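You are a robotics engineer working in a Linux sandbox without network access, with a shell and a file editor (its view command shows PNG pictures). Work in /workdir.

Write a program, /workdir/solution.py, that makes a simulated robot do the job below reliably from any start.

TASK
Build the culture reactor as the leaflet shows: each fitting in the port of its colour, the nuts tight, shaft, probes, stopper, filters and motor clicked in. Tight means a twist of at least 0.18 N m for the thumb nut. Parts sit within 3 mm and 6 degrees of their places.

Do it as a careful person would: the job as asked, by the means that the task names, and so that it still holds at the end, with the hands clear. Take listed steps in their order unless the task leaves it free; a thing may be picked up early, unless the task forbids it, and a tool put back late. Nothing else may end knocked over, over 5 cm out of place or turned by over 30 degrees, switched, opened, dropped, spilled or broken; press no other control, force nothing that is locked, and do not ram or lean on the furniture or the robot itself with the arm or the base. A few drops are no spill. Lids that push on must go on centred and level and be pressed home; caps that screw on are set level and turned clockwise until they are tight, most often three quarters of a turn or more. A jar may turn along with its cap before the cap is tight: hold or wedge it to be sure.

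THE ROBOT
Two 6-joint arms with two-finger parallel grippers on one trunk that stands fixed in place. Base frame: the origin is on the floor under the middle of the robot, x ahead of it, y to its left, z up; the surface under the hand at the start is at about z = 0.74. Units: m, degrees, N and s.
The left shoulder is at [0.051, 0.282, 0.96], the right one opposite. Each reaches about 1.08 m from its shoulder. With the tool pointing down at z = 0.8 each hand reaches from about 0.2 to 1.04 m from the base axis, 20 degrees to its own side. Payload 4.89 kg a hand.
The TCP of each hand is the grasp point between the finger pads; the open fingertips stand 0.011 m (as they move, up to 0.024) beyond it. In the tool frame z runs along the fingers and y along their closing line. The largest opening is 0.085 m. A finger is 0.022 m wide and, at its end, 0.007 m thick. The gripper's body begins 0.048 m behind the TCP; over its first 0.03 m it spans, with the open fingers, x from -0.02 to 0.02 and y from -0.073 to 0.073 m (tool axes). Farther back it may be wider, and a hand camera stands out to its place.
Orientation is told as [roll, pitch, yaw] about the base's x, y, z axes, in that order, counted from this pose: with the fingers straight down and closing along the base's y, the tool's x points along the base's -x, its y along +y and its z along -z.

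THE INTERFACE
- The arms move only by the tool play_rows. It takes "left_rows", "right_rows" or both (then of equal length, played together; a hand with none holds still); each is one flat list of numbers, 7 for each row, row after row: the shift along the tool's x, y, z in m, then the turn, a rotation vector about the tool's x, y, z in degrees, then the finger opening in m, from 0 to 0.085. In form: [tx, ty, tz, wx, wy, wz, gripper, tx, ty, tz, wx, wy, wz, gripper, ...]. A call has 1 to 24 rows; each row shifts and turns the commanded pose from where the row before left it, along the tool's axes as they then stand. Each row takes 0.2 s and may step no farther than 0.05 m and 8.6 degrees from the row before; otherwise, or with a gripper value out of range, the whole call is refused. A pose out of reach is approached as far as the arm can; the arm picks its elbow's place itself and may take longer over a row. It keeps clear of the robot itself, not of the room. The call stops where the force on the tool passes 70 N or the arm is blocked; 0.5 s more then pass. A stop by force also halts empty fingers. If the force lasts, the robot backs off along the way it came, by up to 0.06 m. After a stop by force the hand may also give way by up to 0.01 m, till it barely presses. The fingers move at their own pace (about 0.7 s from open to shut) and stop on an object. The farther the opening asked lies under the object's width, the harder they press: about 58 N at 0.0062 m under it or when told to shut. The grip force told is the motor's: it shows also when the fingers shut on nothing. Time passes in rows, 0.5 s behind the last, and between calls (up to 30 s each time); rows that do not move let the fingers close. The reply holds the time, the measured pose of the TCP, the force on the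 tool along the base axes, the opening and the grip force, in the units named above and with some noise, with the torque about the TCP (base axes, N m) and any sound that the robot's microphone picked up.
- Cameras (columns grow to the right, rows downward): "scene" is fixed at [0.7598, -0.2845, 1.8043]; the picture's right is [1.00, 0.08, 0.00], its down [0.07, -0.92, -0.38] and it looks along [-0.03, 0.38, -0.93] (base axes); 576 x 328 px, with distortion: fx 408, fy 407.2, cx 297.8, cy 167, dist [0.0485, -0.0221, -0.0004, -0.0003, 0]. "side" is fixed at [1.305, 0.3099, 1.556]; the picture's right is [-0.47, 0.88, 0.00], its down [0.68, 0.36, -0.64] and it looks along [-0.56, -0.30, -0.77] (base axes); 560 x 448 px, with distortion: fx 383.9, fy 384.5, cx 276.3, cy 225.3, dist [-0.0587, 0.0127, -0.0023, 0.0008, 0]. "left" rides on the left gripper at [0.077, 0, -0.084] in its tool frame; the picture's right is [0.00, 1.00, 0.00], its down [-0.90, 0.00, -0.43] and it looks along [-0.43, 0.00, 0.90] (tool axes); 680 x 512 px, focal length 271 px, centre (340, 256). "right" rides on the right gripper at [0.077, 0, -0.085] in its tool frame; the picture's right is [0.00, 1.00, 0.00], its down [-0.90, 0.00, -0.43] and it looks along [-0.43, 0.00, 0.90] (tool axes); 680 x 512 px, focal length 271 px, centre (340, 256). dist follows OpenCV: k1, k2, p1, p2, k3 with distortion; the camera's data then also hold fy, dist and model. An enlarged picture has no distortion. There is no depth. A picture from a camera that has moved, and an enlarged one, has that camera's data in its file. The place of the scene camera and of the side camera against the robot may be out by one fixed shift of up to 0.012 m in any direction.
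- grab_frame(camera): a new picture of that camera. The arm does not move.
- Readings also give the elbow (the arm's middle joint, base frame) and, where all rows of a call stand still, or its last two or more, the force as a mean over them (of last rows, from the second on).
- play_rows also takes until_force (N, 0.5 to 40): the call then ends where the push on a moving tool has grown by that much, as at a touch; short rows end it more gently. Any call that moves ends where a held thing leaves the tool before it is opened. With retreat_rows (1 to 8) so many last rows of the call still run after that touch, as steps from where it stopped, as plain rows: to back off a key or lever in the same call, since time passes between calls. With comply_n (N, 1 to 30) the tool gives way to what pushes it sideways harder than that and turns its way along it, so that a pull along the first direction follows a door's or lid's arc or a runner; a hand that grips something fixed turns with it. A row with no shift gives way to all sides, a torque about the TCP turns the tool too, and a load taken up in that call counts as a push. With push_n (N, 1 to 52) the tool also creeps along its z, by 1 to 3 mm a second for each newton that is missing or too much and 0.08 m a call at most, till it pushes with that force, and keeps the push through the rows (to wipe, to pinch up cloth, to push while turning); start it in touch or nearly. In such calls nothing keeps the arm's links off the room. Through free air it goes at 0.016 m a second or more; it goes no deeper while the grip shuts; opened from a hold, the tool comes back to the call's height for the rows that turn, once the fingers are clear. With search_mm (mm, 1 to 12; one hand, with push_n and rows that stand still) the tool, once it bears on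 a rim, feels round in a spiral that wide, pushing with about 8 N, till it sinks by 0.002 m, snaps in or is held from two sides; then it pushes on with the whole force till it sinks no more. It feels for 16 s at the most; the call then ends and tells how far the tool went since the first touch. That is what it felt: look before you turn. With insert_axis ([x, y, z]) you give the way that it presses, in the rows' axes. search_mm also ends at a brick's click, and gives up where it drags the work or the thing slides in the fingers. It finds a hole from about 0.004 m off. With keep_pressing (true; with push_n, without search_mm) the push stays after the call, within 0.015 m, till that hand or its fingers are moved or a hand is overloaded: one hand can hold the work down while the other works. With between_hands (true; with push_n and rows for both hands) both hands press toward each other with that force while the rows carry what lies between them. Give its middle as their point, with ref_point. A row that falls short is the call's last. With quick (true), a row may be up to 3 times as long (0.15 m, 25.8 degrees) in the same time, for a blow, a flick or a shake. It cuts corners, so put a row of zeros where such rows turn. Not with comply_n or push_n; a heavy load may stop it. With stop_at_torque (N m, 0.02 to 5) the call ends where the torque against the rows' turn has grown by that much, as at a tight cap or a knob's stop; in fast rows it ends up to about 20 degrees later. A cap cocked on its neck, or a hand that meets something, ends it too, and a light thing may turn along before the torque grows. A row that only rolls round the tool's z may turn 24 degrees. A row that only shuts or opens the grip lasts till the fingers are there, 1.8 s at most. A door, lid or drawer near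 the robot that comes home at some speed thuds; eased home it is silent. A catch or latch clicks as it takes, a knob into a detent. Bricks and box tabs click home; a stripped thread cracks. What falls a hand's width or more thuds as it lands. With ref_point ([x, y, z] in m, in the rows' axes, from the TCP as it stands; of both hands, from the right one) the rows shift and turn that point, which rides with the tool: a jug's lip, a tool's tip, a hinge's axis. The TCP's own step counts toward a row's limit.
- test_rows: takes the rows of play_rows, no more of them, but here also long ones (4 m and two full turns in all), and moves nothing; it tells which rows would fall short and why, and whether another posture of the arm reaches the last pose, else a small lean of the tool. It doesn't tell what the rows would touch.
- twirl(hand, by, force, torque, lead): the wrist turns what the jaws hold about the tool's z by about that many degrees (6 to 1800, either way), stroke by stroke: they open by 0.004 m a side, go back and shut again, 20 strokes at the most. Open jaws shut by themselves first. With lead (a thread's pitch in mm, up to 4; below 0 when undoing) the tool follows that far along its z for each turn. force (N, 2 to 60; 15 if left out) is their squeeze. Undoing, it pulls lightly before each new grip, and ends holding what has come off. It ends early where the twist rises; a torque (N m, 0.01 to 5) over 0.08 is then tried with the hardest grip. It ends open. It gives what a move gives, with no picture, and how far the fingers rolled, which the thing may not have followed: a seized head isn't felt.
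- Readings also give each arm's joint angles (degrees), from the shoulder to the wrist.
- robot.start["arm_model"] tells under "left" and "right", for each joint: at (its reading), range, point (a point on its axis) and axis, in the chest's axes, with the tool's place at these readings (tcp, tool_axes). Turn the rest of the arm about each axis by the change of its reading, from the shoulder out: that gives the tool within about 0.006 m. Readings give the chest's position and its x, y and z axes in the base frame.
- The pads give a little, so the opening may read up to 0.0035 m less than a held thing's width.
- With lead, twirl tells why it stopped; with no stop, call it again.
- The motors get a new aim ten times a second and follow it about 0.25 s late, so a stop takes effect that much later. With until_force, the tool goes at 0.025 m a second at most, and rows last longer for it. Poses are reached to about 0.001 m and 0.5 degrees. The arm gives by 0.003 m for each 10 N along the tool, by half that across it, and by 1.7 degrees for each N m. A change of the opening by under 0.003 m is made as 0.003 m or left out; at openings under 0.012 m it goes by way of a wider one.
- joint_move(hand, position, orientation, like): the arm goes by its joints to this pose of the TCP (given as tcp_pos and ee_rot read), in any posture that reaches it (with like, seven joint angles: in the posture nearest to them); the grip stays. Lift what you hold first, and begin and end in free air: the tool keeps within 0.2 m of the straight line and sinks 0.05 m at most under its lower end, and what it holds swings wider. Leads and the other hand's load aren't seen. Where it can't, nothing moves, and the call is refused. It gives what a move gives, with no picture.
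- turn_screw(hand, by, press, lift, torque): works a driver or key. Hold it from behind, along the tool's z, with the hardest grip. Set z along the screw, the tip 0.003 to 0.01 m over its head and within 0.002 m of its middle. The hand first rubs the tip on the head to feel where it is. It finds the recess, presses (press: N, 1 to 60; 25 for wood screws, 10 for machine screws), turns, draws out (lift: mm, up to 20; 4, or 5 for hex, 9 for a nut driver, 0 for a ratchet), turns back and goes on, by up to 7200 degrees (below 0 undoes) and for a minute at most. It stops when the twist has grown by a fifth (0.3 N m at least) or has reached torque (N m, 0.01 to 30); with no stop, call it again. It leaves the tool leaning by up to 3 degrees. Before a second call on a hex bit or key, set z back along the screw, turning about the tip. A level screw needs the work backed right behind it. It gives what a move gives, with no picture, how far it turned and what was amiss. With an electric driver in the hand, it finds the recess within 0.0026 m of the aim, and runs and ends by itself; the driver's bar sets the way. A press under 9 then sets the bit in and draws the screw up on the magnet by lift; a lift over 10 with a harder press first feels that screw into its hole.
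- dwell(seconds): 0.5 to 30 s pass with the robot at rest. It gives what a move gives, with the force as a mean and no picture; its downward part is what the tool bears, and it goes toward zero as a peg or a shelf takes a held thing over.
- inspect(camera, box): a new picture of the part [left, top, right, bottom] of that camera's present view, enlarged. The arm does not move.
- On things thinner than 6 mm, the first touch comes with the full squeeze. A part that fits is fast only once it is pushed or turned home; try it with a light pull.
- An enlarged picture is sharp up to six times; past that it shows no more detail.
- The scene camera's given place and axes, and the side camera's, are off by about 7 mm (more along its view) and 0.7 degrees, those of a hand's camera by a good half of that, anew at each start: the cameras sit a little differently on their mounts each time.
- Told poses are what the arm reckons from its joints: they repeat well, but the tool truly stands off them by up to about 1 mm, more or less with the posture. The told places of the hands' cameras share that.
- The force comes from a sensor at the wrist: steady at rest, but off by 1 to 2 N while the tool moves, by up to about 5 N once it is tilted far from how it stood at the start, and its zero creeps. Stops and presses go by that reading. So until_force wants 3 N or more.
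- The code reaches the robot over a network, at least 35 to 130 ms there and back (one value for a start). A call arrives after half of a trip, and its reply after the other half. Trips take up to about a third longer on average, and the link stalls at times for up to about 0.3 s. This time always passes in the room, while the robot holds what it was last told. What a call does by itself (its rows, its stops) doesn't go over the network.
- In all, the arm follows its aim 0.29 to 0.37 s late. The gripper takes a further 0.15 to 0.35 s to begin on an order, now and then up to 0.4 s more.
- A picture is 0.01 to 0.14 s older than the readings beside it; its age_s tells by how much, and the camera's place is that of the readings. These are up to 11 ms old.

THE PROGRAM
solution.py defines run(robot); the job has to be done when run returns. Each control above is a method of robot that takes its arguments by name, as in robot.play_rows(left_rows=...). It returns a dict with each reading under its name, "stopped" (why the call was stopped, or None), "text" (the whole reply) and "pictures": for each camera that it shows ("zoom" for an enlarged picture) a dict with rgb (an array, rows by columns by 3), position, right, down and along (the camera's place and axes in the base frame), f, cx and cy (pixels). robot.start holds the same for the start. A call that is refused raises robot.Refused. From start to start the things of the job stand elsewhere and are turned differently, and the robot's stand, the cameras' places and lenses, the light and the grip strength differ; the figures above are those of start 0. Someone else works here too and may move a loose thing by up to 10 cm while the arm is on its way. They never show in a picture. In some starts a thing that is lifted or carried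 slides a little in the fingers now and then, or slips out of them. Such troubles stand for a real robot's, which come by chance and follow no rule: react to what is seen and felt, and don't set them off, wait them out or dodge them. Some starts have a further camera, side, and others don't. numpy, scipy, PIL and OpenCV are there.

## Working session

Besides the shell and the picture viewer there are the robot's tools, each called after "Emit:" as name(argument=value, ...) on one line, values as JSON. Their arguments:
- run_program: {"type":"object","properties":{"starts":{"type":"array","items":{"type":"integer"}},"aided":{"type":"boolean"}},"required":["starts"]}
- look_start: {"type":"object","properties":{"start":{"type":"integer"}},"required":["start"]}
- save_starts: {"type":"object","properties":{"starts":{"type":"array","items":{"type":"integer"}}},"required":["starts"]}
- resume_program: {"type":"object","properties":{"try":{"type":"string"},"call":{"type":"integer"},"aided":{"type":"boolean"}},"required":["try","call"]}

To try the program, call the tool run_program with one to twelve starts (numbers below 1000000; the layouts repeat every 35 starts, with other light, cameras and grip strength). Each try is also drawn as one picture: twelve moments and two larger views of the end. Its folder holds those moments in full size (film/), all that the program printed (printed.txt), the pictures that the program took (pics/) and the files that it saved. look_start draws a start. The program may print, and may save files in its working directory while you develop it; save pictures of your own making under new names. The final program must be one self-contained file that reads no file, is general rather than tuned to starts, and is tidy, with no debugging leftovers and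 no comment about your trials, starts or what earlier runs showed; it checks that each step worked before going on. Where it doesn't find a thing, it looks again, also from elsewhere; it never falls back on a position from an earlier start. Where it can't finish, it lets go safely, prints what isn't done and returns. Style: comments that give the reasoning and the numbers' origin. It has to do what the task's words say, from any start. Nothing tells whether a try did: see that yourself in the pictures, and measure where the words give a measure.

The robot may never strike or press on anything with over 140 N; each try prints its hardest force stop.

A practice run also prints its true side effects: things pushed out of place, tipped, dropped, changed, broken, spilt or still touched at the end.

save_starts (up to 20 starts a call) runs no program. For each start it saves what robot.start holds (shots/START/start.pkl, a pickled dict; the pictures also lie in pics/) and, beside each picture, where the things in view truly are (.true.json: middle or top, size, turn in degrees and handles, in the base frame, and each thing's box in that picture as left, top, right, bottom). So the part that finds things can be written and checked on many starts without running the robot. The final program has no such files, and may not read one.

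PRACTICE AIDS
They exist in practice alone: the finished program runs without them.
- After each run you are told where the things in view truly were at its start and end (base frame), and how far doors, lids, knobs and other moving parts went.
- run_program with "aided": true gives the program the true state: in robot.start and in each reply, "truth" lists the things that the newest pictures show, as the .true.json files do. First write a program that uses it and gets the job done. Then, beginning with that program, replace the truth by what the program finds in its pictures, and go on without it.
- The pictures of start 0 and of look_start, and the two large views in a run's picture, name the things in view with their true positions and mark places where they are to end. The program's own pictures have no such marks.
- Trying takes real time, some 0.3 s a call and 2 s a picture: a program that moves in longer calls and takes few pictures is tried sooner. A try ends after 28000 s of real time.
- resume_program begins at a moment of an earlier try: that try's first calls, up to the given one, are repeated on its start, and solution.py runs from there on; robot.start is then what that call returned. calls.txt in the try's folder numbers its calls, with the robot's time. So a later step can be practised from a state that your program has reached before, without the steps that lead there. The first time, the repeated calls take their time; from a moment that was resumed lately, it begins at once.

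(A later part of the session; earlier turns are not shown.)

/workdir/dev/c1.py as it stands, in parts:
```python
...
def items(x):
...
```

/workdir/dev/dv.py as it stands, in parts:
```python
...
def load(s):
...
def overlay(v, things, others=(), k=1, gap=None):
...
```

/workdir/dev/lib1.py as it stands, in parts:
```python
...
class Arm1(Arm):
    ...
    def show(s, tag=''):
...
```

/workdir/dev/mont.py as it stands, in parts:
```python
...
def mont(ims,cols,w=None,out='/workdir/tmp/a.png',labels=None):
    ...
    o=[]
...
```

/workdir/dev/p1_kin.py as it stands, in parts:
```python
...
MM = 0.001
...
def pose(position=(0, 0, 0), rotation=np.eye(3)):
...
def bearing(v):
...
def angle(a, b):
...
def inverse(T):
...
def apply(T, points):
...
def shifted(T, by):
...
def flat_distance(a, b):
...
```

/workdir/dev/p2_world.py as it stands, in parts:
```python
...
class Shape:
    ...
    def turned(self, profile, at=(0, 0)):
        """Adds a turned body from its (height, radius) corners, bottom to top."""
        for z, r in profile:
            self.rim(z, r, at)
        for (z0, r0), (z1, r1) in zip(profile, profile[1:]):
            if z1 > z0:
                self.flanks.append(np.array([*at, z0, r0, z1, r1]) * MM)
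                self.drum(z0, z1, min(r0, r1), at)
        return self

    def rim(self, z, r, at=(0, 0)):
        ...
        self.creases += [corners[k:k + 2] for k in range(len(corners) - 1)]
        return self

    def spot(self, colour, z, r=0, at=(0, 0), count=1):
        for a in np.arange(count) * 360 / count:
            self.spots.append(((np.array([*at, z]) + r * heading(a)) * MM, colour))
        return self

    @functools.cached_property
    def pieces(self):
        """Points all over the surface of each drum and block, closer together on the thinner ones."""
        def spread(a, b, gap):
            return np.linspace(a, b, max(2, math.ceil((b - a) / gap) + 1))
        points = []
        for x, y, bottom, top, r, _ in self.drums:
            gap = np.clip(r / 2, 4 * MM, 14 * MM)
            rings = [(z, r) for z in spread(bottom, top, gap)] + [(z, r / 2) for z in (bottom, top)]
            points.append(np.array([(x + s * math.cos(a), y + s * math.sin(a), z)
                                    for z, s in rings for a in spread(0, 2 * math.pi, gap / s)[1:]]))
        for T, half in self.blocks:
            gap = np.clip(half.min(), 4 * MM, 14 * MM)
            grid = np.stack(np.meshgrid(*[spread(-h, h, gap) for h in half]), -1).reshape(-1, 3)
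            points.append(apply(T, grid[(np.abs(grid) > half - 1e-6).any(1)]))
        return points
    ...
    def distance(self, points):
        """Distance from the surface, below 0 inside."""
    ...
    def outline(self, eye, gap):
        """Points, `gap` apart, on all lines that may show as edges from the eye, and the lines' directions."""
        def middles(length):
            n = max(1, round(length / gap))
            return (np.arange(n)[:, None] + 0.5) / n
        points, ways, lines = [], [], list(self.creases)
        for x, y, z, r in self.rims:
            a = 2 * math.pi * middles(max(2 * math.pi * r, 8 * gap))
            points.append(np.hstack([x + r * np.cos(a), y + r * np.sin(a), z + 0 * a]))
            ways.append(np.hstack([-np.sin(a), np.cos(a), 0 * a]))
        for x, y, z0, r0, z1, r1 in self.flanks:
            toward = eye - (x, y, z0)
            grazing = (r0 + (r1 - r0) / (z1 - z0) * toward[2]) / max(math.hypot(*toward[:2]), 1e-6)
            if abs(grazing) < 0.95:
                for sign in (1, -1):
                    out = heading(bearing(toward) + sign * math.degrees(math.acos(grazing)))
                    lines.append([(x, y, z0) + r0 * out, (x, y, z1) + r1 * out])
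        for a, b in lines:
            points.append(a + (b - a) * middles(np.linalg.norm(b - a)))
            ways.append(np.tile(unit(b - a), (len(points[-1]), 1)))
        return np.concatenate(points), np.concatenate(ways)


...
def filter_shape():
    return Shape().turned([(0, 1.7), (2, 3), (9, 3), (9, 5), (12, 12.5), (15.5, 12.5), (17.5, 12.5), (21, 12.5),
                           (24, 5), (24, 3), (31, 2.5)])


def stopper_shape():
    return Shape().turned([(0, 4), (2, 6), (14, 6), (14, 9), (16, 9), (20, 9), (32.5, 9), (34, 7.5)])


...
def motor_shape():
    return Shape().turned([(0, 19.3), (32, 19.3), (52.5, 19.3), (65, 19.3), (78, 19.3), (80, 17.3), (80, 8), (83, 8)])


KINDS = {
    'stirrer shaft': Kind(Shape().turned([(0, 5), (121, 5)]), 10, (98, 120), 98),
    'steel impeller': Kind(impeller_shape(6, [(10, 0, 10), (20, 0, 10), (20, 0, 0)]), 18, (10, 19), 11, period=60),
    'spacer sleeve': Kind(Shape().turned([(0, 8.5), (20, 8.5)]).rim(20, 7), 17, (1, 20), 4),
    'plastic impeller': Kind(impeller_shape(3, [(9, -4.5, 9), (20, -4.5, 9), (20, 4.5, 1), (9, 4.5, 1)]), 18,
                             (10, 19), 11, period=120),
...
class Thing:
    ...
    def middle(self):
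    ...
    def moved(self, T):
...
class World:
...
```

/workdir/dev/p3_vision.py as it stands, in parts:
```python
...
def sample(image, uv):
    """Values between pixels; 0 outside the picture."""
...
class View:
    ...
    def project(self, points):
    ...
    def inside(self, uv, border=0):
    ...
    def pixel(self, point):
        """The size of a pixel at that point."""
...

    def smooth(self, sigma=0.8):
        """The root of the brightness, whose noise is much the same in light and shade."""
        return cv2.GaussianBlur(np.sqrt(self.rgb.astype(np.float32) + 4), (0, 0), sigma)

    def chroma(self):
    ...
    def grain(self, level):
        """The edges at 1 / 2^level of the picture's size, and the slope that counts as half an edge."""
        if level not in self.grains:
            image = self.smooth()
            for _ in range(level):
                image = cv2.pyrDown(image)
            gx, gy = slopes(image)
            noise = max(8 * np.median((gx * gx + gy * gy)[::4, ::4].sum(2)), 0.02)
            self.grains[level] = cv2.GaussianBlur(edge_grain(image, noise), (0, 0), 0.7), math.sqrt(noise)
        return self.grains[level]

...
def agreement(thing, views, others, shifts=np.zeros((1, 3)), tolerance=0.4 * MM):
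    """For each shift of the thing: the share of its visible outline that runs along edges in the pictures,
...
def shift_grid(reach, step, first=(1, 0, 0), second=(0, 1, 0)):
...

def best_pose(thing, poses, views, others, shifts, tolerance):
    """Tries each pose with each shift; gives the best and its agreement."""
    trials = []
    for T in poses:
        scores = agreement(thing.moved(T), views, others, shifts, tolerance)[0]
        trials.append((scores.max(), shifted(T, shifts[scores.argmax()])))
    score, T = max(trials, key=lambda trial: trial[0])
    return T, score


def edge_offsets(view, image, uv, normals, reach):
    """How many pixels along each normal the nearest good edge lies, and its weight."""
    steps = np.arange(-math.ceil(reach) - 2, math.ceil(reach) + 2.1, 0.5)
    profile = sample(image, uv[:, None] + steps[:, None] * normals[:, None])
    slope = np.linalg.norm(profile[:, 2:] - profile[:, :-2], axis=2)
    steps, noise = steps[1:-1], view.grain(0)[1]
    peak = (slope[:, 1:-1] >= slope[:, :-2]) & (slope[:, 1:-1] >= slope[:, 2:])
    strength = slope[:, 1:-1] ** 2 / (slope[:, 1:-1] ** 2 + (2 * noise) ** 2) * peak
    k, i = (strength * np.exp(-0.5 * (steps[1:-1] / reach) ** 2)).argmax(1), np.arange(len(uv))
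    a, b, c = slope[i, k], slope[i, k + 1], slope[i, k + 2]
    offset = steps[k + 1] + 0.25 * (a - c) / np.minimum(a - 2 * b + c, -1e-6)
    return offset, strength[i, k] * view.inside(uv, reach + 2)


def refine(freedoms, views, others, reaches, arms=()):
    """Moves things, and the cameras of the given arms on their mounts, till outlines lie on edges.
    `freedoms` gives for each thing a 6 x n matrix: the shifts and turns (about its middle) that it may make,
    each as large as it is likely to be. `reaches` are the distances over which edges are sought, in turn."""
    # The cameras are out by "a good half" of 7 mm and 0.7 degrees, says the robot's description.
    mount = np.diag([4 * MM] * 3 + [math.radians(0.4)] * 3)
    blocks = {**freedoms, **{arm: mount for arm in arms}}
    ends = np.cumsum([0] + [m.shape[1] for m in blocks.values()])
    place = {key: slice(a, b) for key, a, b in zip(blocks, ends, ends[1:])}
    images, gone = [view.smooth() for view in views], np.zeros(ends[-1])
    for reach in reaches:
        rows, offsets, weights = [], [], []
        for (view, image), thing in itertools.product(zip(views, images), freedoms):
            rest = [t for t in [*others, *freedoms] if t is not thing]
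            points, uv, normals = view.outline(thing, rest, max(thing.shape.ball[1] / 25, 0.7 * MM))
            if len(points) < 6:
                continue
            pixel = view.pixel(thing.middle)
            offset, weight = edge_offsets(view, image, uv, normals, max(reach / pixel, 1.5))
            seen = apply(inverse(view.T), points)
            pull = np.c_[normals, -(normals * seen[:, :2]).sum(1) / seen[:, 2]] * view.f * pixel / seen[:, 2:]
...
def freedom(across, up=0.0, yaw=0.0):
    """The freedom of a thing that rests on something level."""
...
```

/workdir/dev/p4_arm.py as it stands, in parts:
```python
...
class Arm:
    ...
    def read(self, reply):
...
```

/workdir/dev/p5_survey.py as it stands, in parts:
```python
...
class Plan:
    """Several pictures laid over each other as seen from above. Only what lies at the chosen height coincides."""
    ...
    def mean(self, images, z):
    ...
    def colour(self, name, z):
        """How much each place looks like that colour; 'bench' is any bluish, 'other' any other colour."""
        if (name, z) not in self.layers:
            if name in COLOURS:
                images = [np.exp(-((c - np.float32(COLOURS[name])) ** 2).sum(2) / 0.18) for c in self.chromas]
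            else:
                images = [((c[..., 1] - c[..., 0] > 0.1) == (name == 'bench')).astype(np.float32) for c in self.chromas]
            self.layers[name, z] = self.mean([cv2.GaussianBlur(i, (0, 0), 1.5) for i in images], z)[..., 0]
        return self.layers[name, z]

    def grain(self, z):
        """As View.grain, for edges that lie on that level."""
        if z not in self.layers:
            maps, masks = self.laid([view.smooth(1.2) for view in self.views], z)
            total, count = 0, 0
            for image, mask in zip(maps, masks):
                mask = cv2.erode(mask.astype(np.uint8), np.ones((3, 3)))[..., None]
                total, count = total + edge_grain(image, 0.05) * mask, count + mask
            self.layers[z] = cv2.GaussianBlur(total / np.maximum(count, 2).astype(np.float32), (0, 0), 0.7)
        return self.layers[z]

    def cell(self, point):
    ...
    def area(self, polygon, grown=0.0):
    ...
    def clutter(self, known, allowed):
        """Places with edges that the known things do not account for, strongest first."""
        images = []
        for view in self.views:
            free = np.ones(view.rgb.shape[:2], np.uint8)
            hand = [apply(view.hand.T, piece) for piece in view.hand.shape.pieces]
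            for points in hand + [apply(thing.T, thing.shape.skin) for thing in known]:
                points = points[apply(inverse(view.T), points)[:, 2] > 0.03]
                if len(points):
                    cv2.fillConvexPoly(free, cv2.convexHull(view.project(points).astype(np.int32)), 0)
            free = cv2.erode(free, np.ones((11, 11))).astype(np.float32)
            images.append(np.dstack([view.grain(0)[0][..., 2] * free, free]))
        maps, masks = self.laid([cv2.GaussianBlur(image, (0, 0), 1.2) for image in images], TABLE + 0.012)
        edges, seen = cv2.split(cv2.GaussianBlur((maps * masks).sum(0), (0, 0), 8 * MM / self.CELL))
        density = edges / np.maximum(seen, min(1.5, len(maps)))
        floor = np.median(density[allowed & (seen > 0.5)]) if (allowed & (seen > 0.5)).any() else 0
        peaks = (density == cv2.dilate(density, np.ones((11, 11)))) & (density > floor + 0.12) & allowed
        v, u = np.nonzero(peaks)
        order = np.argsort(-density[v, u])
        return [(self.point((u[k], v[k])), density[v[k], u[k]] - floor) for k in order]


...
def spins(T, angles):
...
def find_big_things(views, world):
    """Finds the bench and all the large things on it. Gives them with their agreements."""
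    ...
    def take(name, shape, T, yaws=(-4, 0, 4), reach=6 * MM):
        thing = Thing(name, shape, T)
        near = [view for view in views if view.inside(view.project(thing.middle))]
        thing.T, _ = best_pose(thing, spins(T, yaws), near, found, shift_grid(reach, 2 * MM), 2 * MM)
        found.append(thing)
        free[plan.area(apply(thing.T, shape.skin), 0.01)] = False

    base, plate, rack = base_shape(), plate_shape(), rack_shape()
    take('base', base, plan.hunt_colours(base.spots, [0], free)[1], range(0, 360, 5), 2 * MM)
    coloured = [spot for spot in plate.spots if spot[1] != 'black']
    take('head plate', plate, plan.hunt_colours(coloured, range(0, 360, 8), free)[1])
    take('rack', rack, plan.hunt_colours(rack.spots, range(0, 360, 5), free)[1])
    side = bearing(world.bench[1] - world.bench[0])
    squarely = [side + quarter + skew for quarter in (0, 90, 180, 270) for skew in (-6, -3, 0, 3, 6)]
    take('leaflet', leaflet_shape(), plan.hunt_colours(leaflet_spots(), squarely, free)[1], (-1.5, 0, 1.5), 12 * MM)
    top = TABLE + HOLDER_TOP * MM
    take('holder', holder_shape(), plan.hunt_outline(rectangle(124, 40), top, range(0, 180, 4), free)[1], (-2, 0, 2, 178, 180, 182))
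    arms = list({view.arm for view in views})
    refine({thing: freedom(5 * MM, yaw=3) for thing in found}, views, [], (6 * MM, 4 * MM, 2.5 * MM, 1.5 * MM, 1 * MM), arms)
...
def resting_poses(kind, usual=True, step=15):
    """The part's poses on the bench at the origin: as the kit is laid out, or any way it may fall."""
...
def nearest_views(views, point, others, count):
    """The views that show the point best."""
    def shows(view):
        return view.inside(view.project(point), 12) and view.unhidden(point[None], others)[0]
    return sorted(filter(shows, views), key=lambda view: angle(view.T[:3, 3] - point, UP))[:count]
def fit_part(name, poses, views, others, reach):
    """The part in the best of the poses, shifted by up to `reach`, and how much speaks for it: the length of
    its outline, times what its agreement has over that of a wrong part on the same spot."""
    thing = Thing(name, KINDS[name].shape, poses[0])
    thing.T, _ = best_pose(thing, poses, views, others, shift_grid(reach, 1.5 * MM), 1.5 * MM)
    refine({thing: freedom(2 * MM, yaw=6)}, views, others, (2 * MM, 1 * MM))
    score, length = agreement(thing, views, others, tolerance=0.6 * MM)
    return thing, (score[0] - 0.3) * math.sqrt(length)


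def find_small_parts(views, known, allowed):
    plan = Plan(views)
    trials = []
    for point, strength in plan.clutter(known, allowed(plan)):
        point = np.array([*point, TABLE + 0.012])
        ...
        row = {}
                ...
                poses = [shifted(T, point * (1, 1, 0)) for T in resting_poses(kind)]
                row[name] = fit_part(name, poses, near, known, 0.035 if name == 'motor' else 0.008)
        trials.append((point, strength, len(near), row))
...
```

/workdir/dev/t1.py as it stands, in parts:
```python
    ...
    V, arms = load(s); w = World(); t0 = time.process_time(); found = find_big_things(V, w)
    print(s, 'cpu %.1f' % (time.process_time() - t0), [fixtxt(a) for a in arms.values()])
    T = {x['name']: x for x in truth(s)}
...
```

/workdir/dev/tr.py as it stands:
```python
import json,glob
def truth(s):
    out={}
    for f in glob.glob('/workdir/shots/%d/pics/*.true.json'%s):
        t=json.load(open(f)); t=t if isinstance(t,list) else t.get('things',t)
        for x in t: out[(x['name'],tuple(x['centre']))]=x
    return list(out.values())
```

View /workdir/tmp/a.png

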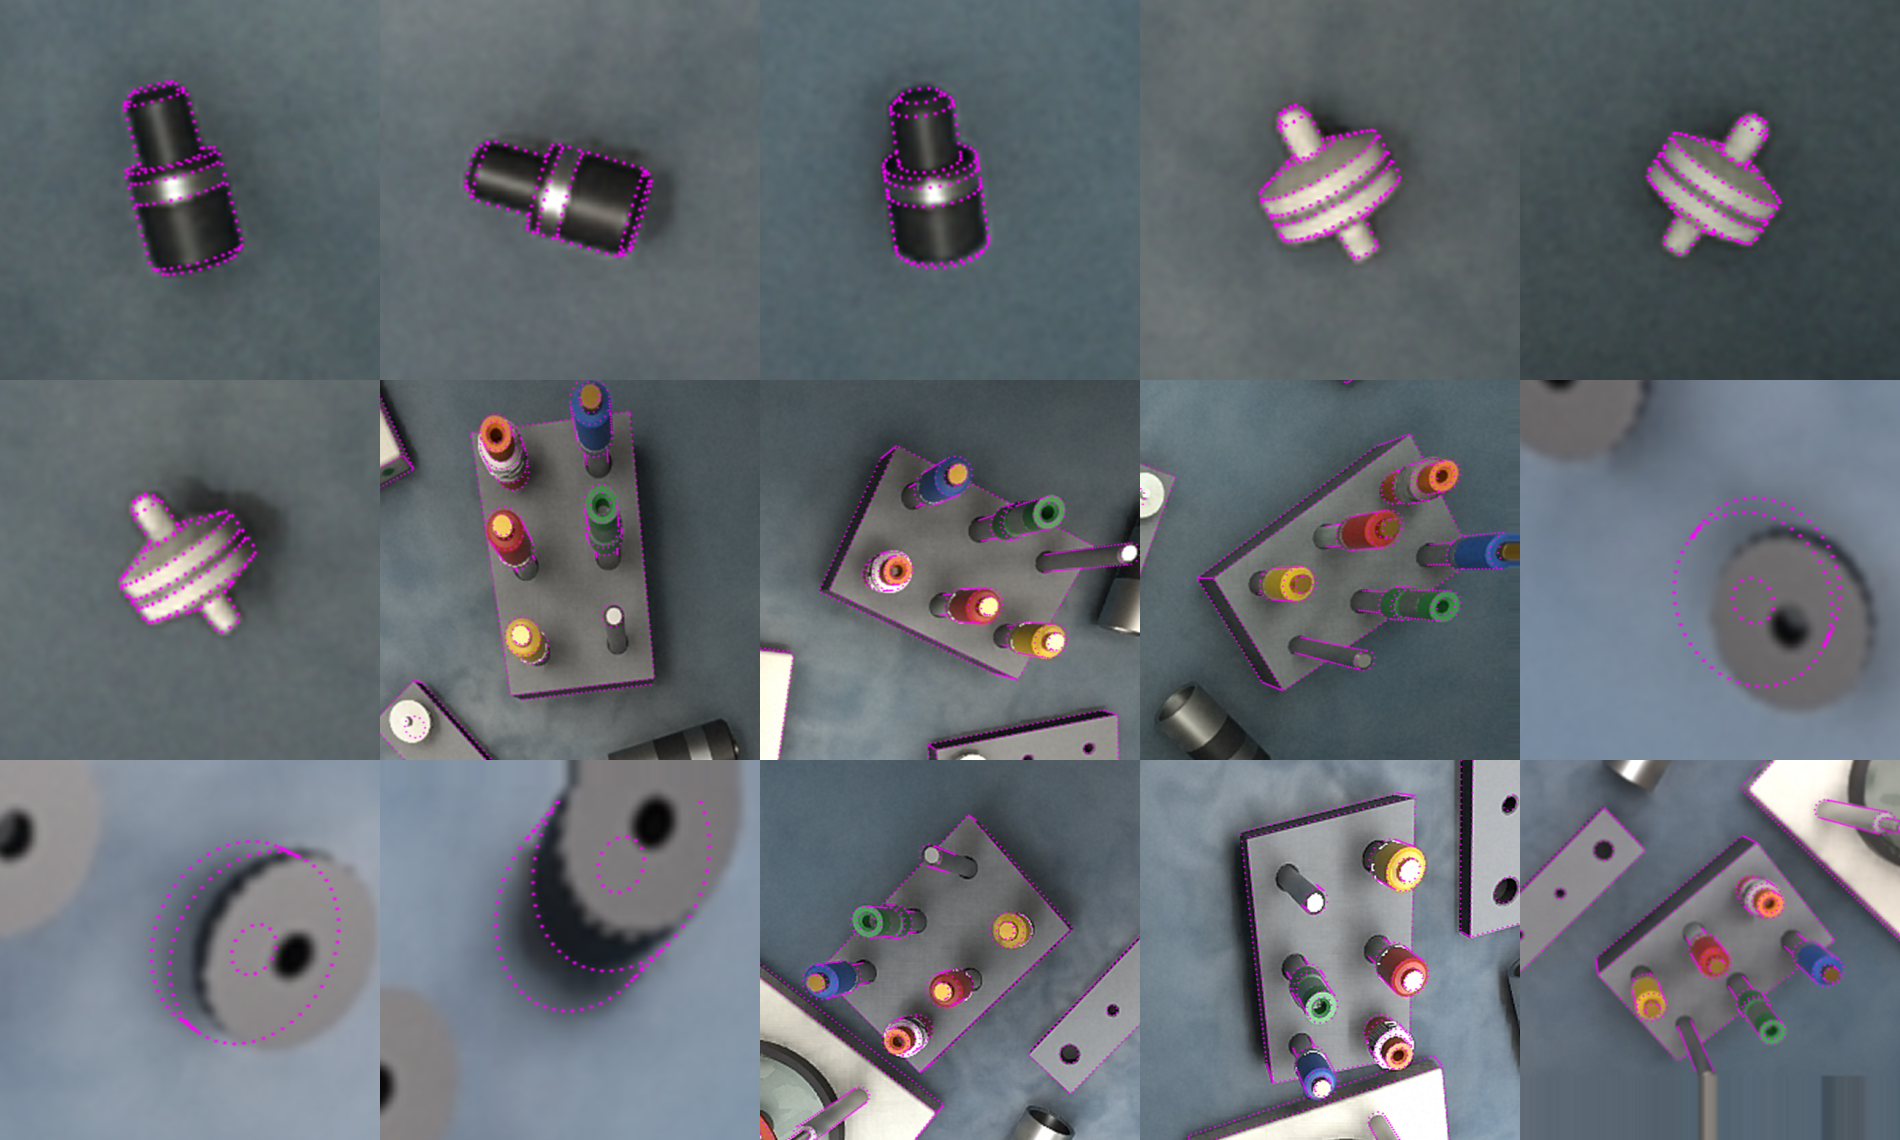

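```bash
cd /workdir/dev; python - <<'E'
s=open('p5_survey.py').read()
s=s.replace('''            images.append(np.dstack([view.grain(0)[0][..., 2] * free, free]))
''','''            detail = ((view.smooth(1) - view.smooth(2.5)) ** 2).sum(2)  # shadows are too soft to show in this
            images.append(np.dstack([free * detail / (detail + 0.1 + 10 * np.median(detail[::4, ::4])), free]))
''').replace("(density > floor + 0.12)","(density > floor + 0.05)").replace("0.035 if name == 'motor' else 0.008","0.04 if name == 'motor' else 0.016")
open('p5_survey.py','w').write(s)
E
cat > t6.py <<'E'
from dv import *
cv2.setNumThreads(1)
for s in map(int, sys.argv[1:]):
    V, arms = load(s); w = World(); found = find_big_things(V, w); p = Plan(V); T = truth(s)
    def lab(q):
        x = min(T, key=lambda x: flat_distance(x['centre'], q)); return x['name'][:3] if flat_distance(x['centre'], q) < .02 else ''
    print(s, ' '.join('%s%.2f' % (lab(q), st) for q, st in p.clutter(found, p.area(w.bench, -.012))))
E
python t6.py 1 4 9 13 22 26
```

```text
1 ste0.75 pla0.73 dri0.71 bla0.65 0.64 0.64 spa0.58 0.57 0.57 thu0.53 thu0.52 thu0.52 0.35 0.35 0.29 0.29 0.27 0.23 0.17 0.14 0.14 0.10 0.09 0.06 0.06
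4 ste0.78 pla0.75 dri0.66 0.64 0.64 bla0.63 spa0.58 thu0.50 0.49 thu0.48 thu0.47 0.47 0.12 0.08 0.07
9 ste0.77 dri0.71 pla0.69 bla0.65 spa0.64 0.63 thu0.53 0.52 thu0.49 thu0.48 0.46 0.46 0.13 0.13 0.10 0.05
13 ste0.72 dri0.71 pla0.69 0.65 0.64 thu0.60 0.60 bla0.60 0.56 thu0.54 thu0.46 spa0.44 0.44 0.44 0.43 0.42 0.42 0.41 0.13 0.09 0.08 0.08 0.08 0.08
22 pla0.73 ste0.73 dri0.69 0.68 0.67 0.67 0.66 0.65 0.64 0.63 bla0.62 0.60 thu0.57 spa0.54 0.50 0.49 thu0.47 thu0.46 0.16 0.16 0.14 0.13 0.12 0.11 0.07 0.05 0.05
26 ste0.78 pla0.73 dri0.71 bla0.66 0.64 spa0.59 0.50 thu0.49 thu0.48 0.43 thu0.31 0.22 0.22 0.11 0.11 0.10 0.07 0.06
```

```bash
cd /workdir/dev; python - <<'E'
s=open('p5_survey.py').read()
s=s.replace("(density > floor + 0.05)","(density > floor + 0.2)")
a=s.index('def find_small_parts')
s=s[:a]+'''def find_small_parts(wanted, views, known, allowed, usual=True):
    """Looks for parts of the wanted names on the allowed part of the bench, and in the holder. Those that fit
    best are taken first, so that the hub of an impeller is not taken for the sleeve."""
    plan, trials = Plan(views), []
    for point in plan.clutter(known, plan.area(allowed))[:30]:
        near = nearest_views(views, np.array([*point, TABLE + 0.012]), known, 3)
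        for name in set(wanted):
            poses = [shifted(T, (*point, 0)) for T in resting_poses(KINDS[name], usual)]
            trials.append(fit_part(name, poses, near, known, max(16 * MM, KINDS[name].length / 2)))
    for holder in (thing for thing in known if thing.name == 'holder' and 'filter' in wanted):
        for x, _ in HOLDER_HOLES:
            T = holder.T @ pose(np.array([x, 0, HOLDER_TOP - 10]) * MM)  # on its cone, 10 mm from its end
            trials.append(fit_part('filter', [T], nearest_views(views, T[:3, 3] + 0.03 * UP, known, 3), known, 3 * MM))
    wanted, found = list(wanted), []
    for thing, gain in sorted(trials, key=lambda trial: -trial[1]):
        apart = all(other.shape.distance(apply(inverse(other.T), thing.middle[None]))[0] > 8 * MM for other in found)
        if gain > 0.03 and thing.name in wanted and apart:
            wanted.remove(thing.name)
            found.append(thing)
            thing.gain = gain
    return found
'''
s=s.replace("return [(self.point((u[k], v[k])), density[v[k], u[k]] - floor) for k in order]","return [self.point((u[k], v[k])) for k in order]").replace("(score[0] - 0.3)","(score[0] - 0.25)")
open('p5_survey.py','w').write(s)
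E
cat > t4.py <<'E'
from dv import *
cv2.setNumThreads(1)
ims = []
for s in map(int, sys.argv[1:]):
    V, arms = load(s); w = World(); found = find_big_things(V, w); t0 = time.process_time()
    want = [n for n, k in KINDS.items() for _ in range(k.count) if n not in RACK and n != 'head plate']
    F = find_small_parts(want, V, found, w.bench); T = truth(s); out = []
    for t in F:
        c = [flat_distance(x['centre'], t.middle) for x in T if x['name'] == t.name]
        out.append('%s:%d(%s)' % (t.name[:4], t.gain * 100, '%.0f' % (min(c) * 1e3) if c else 'z%.0f' % (t.middle[2] * 1e3 - 740)))
    print(s, 'cpu %.1f' % (time.process_time() - t0), len(F), ' '.join(out))
    p = Plan(V); im = p.mean([v.rgb[:, :, ::-1].astype(np.float32) for v in V], TABLE + .012).astype(np.uint8).copy()
    cv2.polylines(im, [p.cell(w.bench).astype(np.int32)], True, (0, 255, 0))
    for q in p.clutter(found, p.area(w.bench)): cv2.circle(im, tuple(p.cell(q).astype(int).tolist()), 3, (0, 0, 255))
    im = np.ascontiguousarray(im[::-1])
    for t in F: u = p.cell(t.middle); cv2.putText(im, t.name[:3], (int(u[0]) + 5, im.shape[0] - int(u[1])), 0, .35, (0, 255, 255))
    ims.append(im[40:-40])
mont(ims, 3, 620)
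E
python t4.py 1 4 9 13 22 26
```

```text
1 cpu 38.0 11 driv:26(1) moto:24(z19) plas:22(3) spac:21(1) thum:20(1) thum:19(2) thum:18(1) stee:17(1) blan:13(1) filt:12(z12) filt:12(z12)
4 cpu 42.3 9 moto:25(z19) driv:24(2) spac:22(2) plas:19(5) thum:15(1) thum:14(2) stee:14(2) thum:11(1) filt:10(z12)
9 cpu 41.1 11 moto:25(z19) driv:24(1) spac:22(1) filt:21(z24) plas:20(3) thum:19(1) thum:17(1) thum:15(1) stee:14(1) filt:9(z12) blan:7(1)
13 cpu 43.0 11 moto:27(z19) driv:24(1) plas:21(4) thum:21(1) thum:18(1) thum:17(0) stee:15(2) spac:14(2) filt:10(z12) blan:9(2) filt:9(z12)
22 cpu 44.3 9 driv:20(0) moto:19(z19) thum:14(2) thum:13(1) spac:13(0) plas:13(3) thum:12(0) stee:11(0) filt:6(z12)
26 cpu 27.3 10 moto:26(z19) driv:25(2) plas:22(2) thum:20(1) thum:19(1) spac:18(1) thum:18(0) stee:18(1) filt:11(z12) blan:11(1)
```

View /workdir/tmp/a.png

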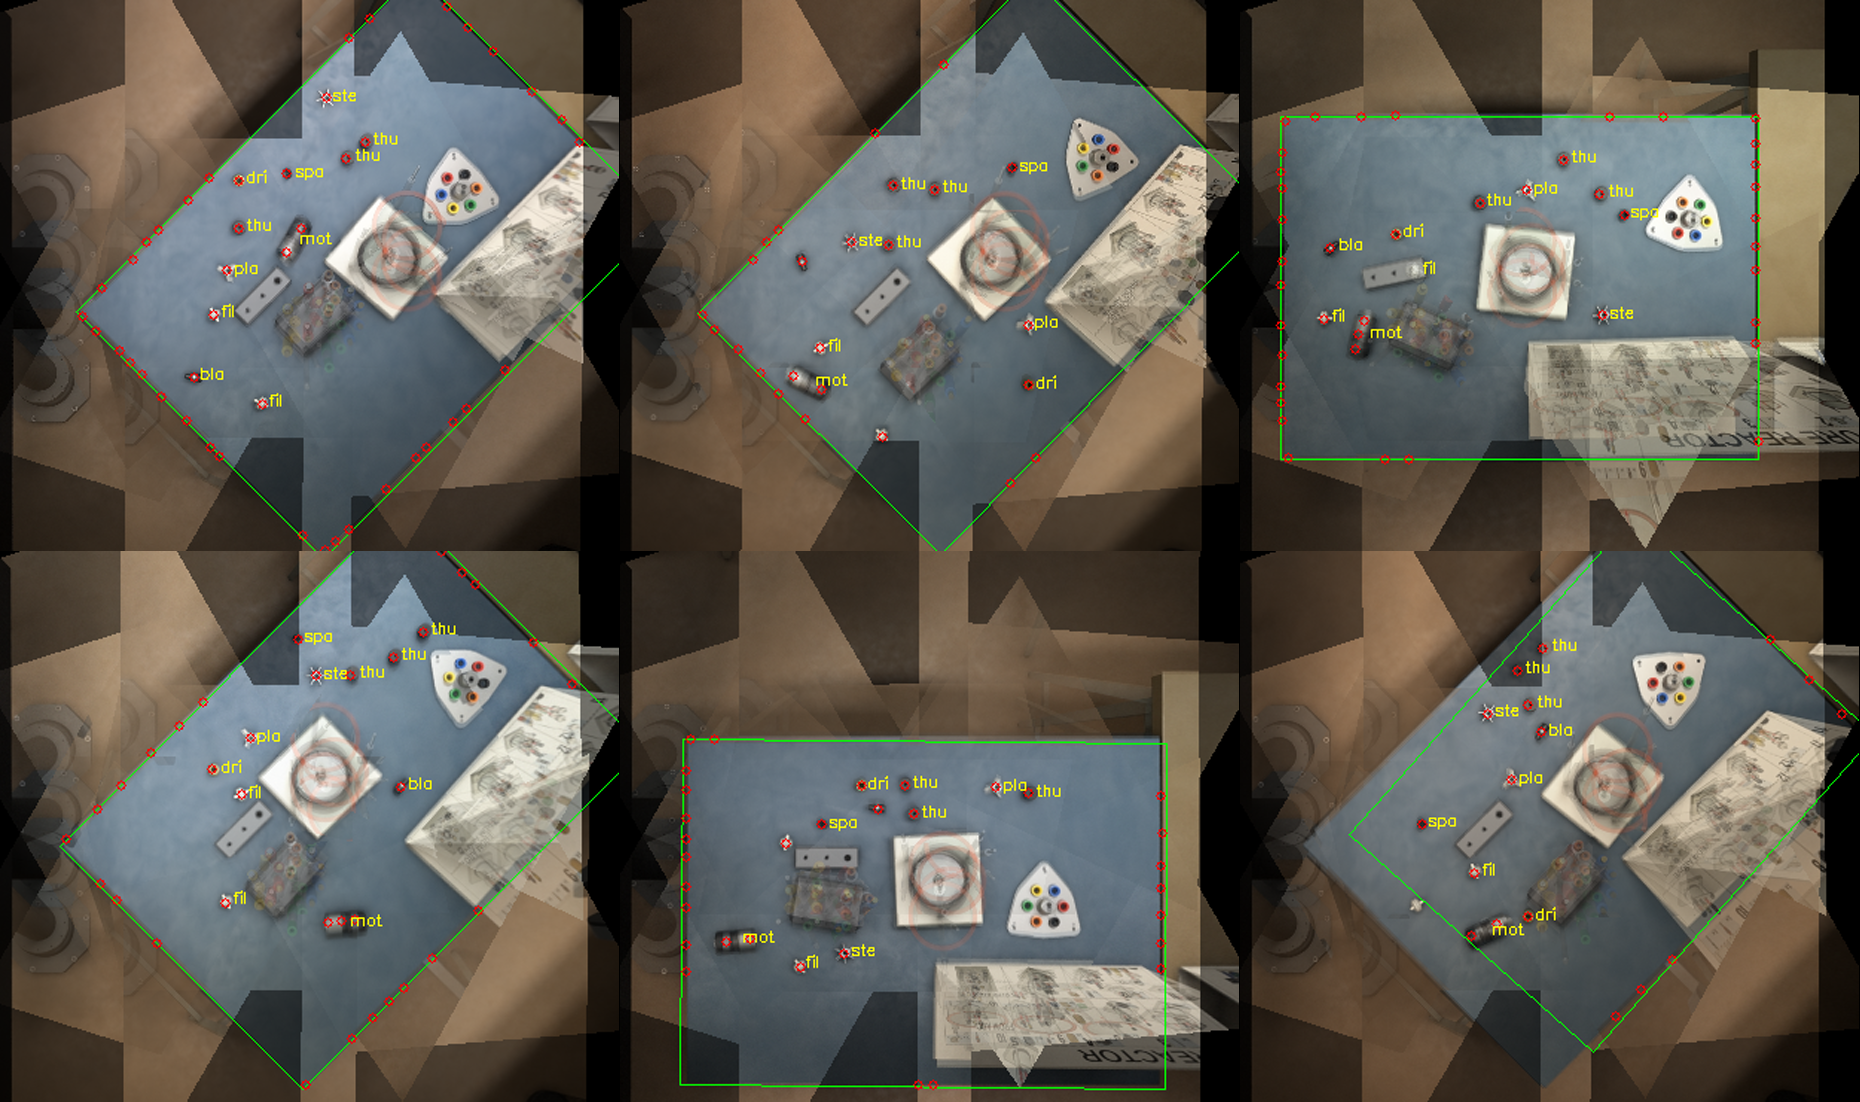

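```bash
cd /workdir/dev; cat > t5.py <<'E'
from dv import *
cv2.setNumThreads(1)
ims = []
def crop(v, things, others, P, h, k=4):
    im = overlay(v, things, others, k=k); return cv2.getRectSubPix(im, (2 * h * k, 2 * h * k), tuple((v.project(P) + .5) * k))
for s in (1, 4, 9, 13, 22, 26):
    V, arms = load(s)
    for a in arms.values():
        b = np.concatenate([(lambda c: c[::4, ::4, 1] - c[::4, ::4, 0])(v.chroma()).ravel() for v in V if v.arm is a]); print(s, a.side, np.round(np.percentile(b, [5, 15, 25, 35, 45, 55, 65, 75, 85, 95]), 2))
    if s not in (4, 22): continue
    w = World(); found = find_big_things(V, w); p = Plan(V); pk = p.clutter(found, p.area(w.bench, -.015))
    for name, x, y in {4: [('blanking stopper', .51, .1), ('filter', .68, -.28)], 22: [('blanking stopper', .67, .17), ('filter', .48, .1)]}[s]:
        q = min(pk, key=lambda q: flat_distance(q, (x, y))); q = np.array([*q, .752]); near = nearest_views(V, q, found, 3)
        t, g = fit_part(name, [shifted(T, q * (1, 1, 0)) for T in resting_poses(KINDS[name])], near, found, .016); print(name, q, g, t.middle, bearing(t.T[:, 2]))
        ims += [crop(v, [t], found, q, 35) for v in near]
mont(ims, 6, 280)
E
python t5.py
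```

```text
1 left [-0.46 -0.42 -0.4  -0.35 -0.07  0.08  0.18  0.21  0.23  0.26]
1 right [-0.51 -0.45 -0.41 -0.36 -0.02  0.15  0.18  0.21  0.23  0.26]
4 left [-0.58 -0.53 -0.51 -0.46 -0.18 -0.03  0.09  0.11  0.13  0.16]
4 right [-0.55 -0.5  -0.46 -0.42 -0.07  0.08  0.15  0.18  0.2   0.23]
blanking stopper [0.516 0.052 0.752] 0.005193977951602669 [0.51766599 0.05819101 0.74886924] -163.65073961119398
filter [ 0.678 -0.302  0.752] -0.034560295312107296 [ 0.66175626 -0.30133008  0.75231839] -179.04775635061878
9 left [-0.47 -0.44 -0.4  -0.11  0.01  0.16  0.19  0.21  0.23  0.25]
9 right [-0.52 -0.46 -0.42 -0.21 -0.16 -0.04  0.09  0.13  0.15  0.18]
13 left [-0.43 -0.38 -0.35 -0.11 -0.01  0.16  0.21  0.24  0.26  0.29]
13 right [-0.58 -0.51 -0.46 -0.41 -0.11  0.08  0.15  0.18  0.2   0.23]
22 left [-0.49 -0.44 -0.42 -0.4  -0.37 -0.1   0.16  0.21  0.24  0.27]
22 right [-0.5  -0.43 -0.15 -0.09  0.02  0.14  0.17  0.18  0.2   0.23]
blanking stopper [0.636 0.106 0.752] 0.054764999697384624 [0.63593061 0.11264174 0.74886924] -86.45506952249514
filter [0.555 0.028 0.752] -0.07668622376014875 [0.55237929 0.02612707 0.75231839] -14.267039946207687
26 left [-0.56 -0.53 -0.5  -0.24 -0.14  0.04  0.08  0.1   0.12  0.15]
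26 right [-0.62 -0.57 -0.53 -0.49 -0.19 -0.01  0.06  0.09  0.11  0.14]
```

View /workdir/tmp/a.png

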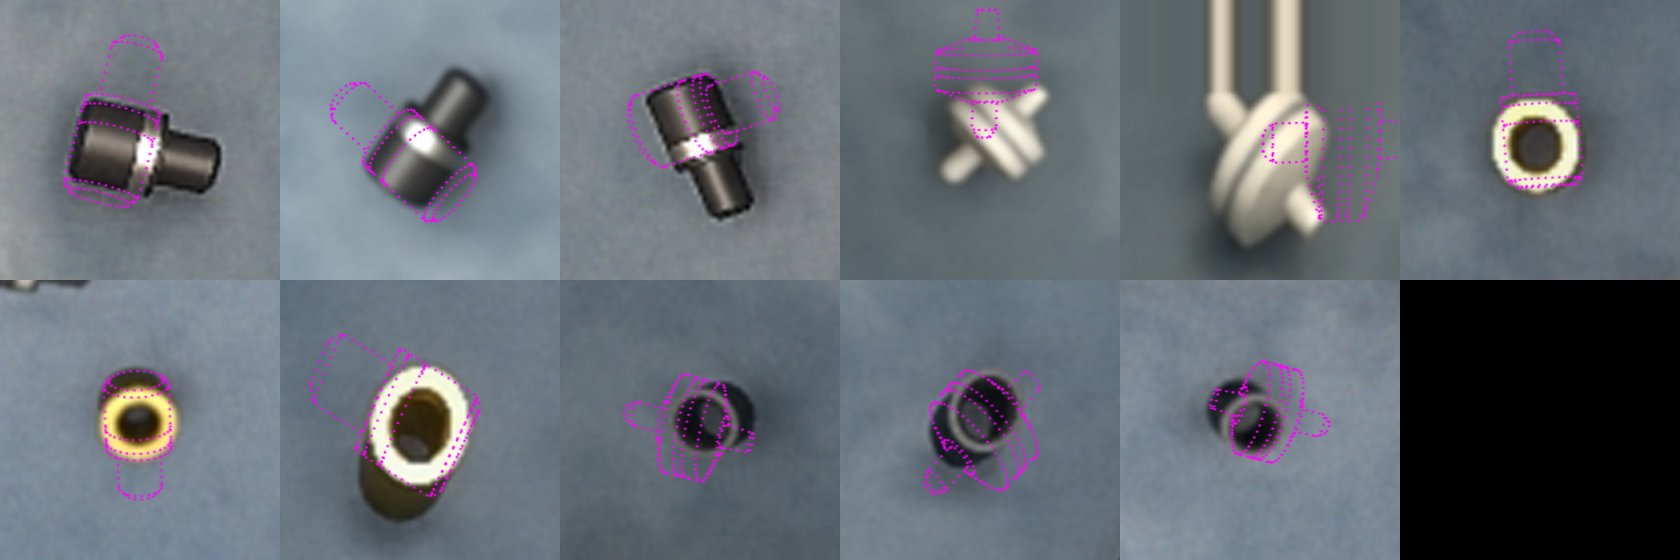

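```bash
cd /workdir/dev; python - <<'E'
s=open('p2_world.py').read()
s=s.replace('''        """Adds a turned body from its (height, radius) corners, bottom to top."""
        for z, r in profile:
            self.rim(z, r, at)
''','''        """Adds a turned body from its (height, radius) corners, bottom to top. Blunt corners hardly show."""
        sides = np.diff(profile, axis=0)
        for k, (z, r) in enumerate(profile):
            if k in (0, len(sides)) or angle(sides[k - 1], sides[k]) > 55:
                self.rim(z, r, at)
''')
s=s.replace('''    return Shape().turned([(0, 1.7), (2, 3), (9, 3), (9, 5), (12, 12.5), (15.5, 12.5), (17.5, 12.5), (21, 12.5),
                           (24, 5), (24, 3), (31, 2.5)])''','''    profile = [(0, 1.7), (2, 3), (9, 3), (9.4, 4), (12, 12.5), (21, 12.5), (23.6, 4), (24, 3), (31, 2.5)]
    return Shape().turned(profile).rim(15.5, 12.5).rim(17.5, 12.5)''')
s=s.replace("[(0, 4), (2, 6), (14, 6), (14, 9), (16, 9), (20, 9), (32.5, 9), (34, 7.5)])","[(0, 4), (2, 6), (14, 6), (14, 9), (32.5, 9), (34, 7.5)]).rim(16, 9).rim(20, 9)")
s=s.replace("    return Shape().turned([(0, 19.3), (32, 19.3), (52.5, 19.3), (65, 19.3), (78, 19.3), (80, 17.3), (80, 8), (83, 8)])","    shape = Shape().turned([(0, 19.3), (78, 19.3), (80, 17.3), (80, 8), (83, 8)])\n    return shape.rim(32, 19.3).rim(52.5, 19.3).rim(65, 19.3).rim(80, 17.3)")
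s=s.replace('''        for a, b in lines:
            points.append(a + (b - a) * middles(np.linalg.norm(b - a)))''','''        for k, (a, b) in enumerate(lines):  # flanks show against the background, so they get twice the points
            points.append(a + (b - a) * middles(np.linalg.norm(b - a) * (1 if k < len(self.creases) else 2)))''')
open('p2_world.py','w').write(s)

s=open('p3_vision.py').read()
s=s.replace('''    def smooth(self, sigma=0.8):
        """The root of the brightness, whose noise is much the same in light and shade."""
        return cv2.GaussianBlur(np.sqrt(self.rgb.astype(np.float32) + 4), (0, 0), sigma)
''','''    @functools.cached_property
    def image(self):
        """The root of the brightness, whose noise is much the same in light and shade."""
        return cv2.GaussianBlur(np.sqrt(self.rgb.astype(np.float32) + 4), (0, 0), 0.8)

    def blurred(self, sigma):
        return cv2.GaussianBlur(self.image, (0, 0), sigma)
''').replace("image = self.smooth()","image = self.image")
s=s.replace("def edge_offsets(view, image, uv","def edge_offsets(view, uv").replace("sample(image, uv[:, None]","sample(view.image, uv[:, None]").replace("edge_offsets(view, image, uv","edge_offsets(view, uv")
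s=s.replace("images, gone = [view.smooth() for view in views], np.zeros(ends[-1])","gone = np.zeros(ends[-1])").replace("for (view, image), thing in itertools.product(zip(views, images), freedoms):","for view, thing in itertools.product(views, freedoms):")
a=s.index('def best_pose'); b=s.index('def edge_offsets')
s=s[:a]+'''def best_poses(thing, poses, views, others, shifts, tolerance):
    """Each pose with the shift that suits it best; the best of them come first."""
    trials = []
    for T in poses:
        scores = agreement(thing.moved(T), views, others, shifts, tolerance)[0]
        trials.append((scores.max(), shifted(T, shifts[scores.argmax()])))
    return [T for _, T in sorted(trials, key=lambda trial: -trial[0])]


'''+s[b:]
open('p3_vision.py','w').write(s)

s=open('p5_survey.py').read()
s=s.replace("view.smooth(1.2)","view.blurred(0.9)").replace("(view.smooth(1) - view.smooth(2.5))","(view.blurred(0.6) - view.blurred(2.4))")
s=s.replace("thing.T, _ = best_pose(thing, spins(T, yaws), near, found, shift_grid(reach, 2 * MM), 2 * MM)","thing.T = best_poses(thing, spins(T, yaws), near, found, shift_grid(reach, 2 * MM), 2 * MM)[0]")
a=s.index('    thing = Thing(name, KINDS[name].shape, poses[0])'); b=s.index('def find_small_parts')
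s=s[:a]+'''    model, trials = Thing(name, KINDS[name].shape, poses[0]), []
    for T in best_poses(model, poses, views, others, shift_grid(reach, 1.5 * MM), 1.2 * MM)[:len(poses) // 8 + 1]:
        thing = model.moved(T)
        refine({thing: freedom(2 * MM, yaw=6)}, views, others, (2 * MM, 1 * MM))
        score, length = agreement(thing, views, others, tolerance=0.6 * MM)
        trials.append((thing, (score[0] - 0.25) * math.sqrt(length)))
    return max(trials, key=lambda trial: trial[1])


'''+s[b:]
s=s.replace("view.inside(view.project(point), 12)","view.inside(view.project(point), 0.025 / view.pixel(point))").replace("plan.area(allowed))[:30]","plan.area(allowed, -0.012))[:30]")
s=s.replace('''                images = [((c[..., 1] - c[..., 0] > 0.1) == (name == 'bench')).astype(np.float32) for c in self.chromas]
''','''                blues = [c[..., 1] - c[..., 0] for c in self.chromas]  # the bench fills over a quarter of the pictures
                least = np.percentile([blue[::8, ::8] for blue in blues], 80) - 0.15
                images = [((blue > least) == (name == 'bench')).astype(np.float32) for blue in blues]
''')
open('p5_survey.py','w').write(s)
E
sed -i 's/p.area(w.bench)): cv2/p.area(w.bench, -.012)): cv2/' t4.py; python t4.py 1 4 9 13 22 26
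```

```text
1 cpu 33.6 11 moto:33(z19) driv:27(1) plas:22(3) spac:22(1) filt:20(z12) filt:20(z12) thum:20(1) thum:19(2) blan:18(1) stee:17(1) thum:16(1)
4 cpu 23.7 11 moto:29(z19) spac:24(2) driv:22(3) plas:19(5) filt:18(z12) filt:15(z12) thum:14(1) stee:14(2) blan:14(2) thum:11(2) thum:10(1)
9 cpu 24.5 11 moto:31(z19) spac:24(1) driv:24(1) filt:23(z24) plas:21(3) thum:20(1) thum:17(1) filt:16(z12) thum:16(1) blan:15(1) stee:14(1)
13 cpu 31.3 11 driv:26(1) plas:22(4) thum:22(1) moto:21(z19) thum:20(1) thum:18(1) filt:17(z12) filt:17(z12) blan:15(2) stee:15(2) spac:13(0)
22 cpu 35.3 11 driv:23(1) moto:20(z19) plas:14(3) thum:14(1) filt:14(z12) thum:13(0) thum:13(1) spac:13(0) blan:10(1) filt:10(z12) stee:7(1)
26 cpu 20.0 11 moto:31(z19) driv:25(2) plas:22(2) thum:20(1) filt:20(z12) blan:19(1) thum:19(1) spac:18(1) stee:18(1) filt:17(z12) thum:17(0)
```

```bash
cd /workdir
cat dev/e5.py | head -40; grep -n -i "twirl\|stop_at" runs/008_start7/calls.txt | cut -c1-260 | head -14; grep -i -n "stroke\|twirl\|torque" runs/008_start7/printed.txt | cut -c1-330 | head -40
```

```text
import sys; sys.path.insert(0,'/workdir/dev')
from lib1 import *
def run(robot):
    L = Arm1(robot, 'left'); r0 = robot.grab_frame(camera='side'); T = lambda n, k=0: np.array(truth(r0, n)[k]['centre'])
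    C = np.array([.8175, .1922]); B = -133.
    pol = lambda r, a: C + r * np.array([math.cos(math.radians(a + B)), math.sin(math.radians(a + B))])
    L.move(still=3, push_n=4, search_mm=3); L.show('search')
    S = L.p[:2].copy(); L.move(grip=.034); L.move([*S, .8925], tool(140)); 
    for i in range(10):
        n = 13
        L.rows([[0] * 7] + [[0, 0, .001 / 15, 0, 0, 24, 0]] * n, stop_at_torque=.1); L.show('turn'); 
        if L.r['stopped']: break
        L.rows([[0] * 6 + [.034]] + [[0, 0, 0, 0, 0, -24, .034]] * n)
    L.sync(); L.move(still=3); L.show('rest')
    for i in range(5):
        L.rows([[0, 0, 0, 0, 0, 3, 0]] * 2 + [[0] * 7] * 3); L.show('more')
        if abs(L.tq[2]) > .28: break
    L.sync(); L.move(grip=.04); L.move(L.cp + [0, 0, .05]); tell(robot, 'thumb nut')
    for n, P, k in (('motor', [.776, -.07, .76], 2.2), ('filter', [.513, .042, .752], 5), ('filter', [.645, .365, .752], 5), ('stopper', [.551, .171, .749], 5)):
        for yaw, back in ((0, .0), (90, .1), (-90, .1)):
            d = np.array([math.cos(math.radians(yaw)), math.sin(math.radians(yaw)), 0]); p = np.array(P) + d * (.077 - back); 
            if n == 'motor' and yaw == 0: p[0] -= .05
            L.move(grip=.085); L.jmove([p[0], p[1], .93], tool(yaw)); L.move(); L.shot(n, P, 3.6 if n == 'motor' else 6)
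    L.pick(T('drive coupling'), .746, 0, .02, .95)
    L.over(C, tool(0), .95); L.move([*C, .924]); L.move([*C, .895], step=.003, until_force=4); L.show('coupling'); L.move(still=3, push_n=15); L.show('push')
    L.move(grip=.03); L.move([*C, .95]); tell(robot, 'drive coupling')
    for n, a, ln in (('temperature probe', 120, .1), ('oxygen probe', 60, .11), ('acidity probe', 0, .11), ('vent condenser', 240, .086), ('air pipe', 180, .121)):
        S = pol(.036, a); g = .024 if 'probe' in n else .014
        yaw = (a + B + 90 + 90) % 180 - 90; w = .018 if 'probe' in n else .015
        L.pick(T(n), .744 + ln - g, -38, w, .97)
        zend = .861 + (.042 if 'probe' in n else .048 if 'vent' in n else .051) - g + tip(w)
        L.move(L.cp + [0, 0, .05], step=.02); L.over(S, tool(yaw), 1.02); L.move([*S, .866 + ln - g + tip(w)]); L.move(); L.shot(n, L.p + [0, 0, -.05], 2.5)
        L.move([*S, zend + .008], step=.01, until_force=4); L.show(n + ' in %.4f' % zend)
        for i in range(14):
            L.move(L.cp + [0, 0, -.0015], still=2); print('    z %.4f e %.1f Fz %.1f' % (L.p[2], (L.p - L.cp)[2] * 1e3, L.f[2]), [l for l in L.r['text'].split('\n') if 'heard' in l])
            if L.f[2] > 25 or 'heard' in L.r['text']: break
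        L.move(L.p); L.move(grip=w + .008); L.move(L.cp + [0, 0, .06]); tell(robot, n)
    pickle.dump(L.log, open('/workdir/tmp/e5.pkl', 'wb'))
142:142 266.4 s twirl
144:144 322.1 s twirl
146:146 377.3 s twirl
148:148 391.1 s twirl
176:176 498.0 s twirl
177:177 573.1 s twirl
8:turn t 659.1 p [0.7448 0.177  0.883 ] e [-0.2 -0.2 -9.5] [0.0, -0.3, -150.8] F [-0.3 -0.9  0.3] T [ 0.04 -0.02 -0.25] o 0.0251 gf 48.9 stopped in row 14 (left hand): the torque grew by the amount asked; the commanded pose is now the measured one
```

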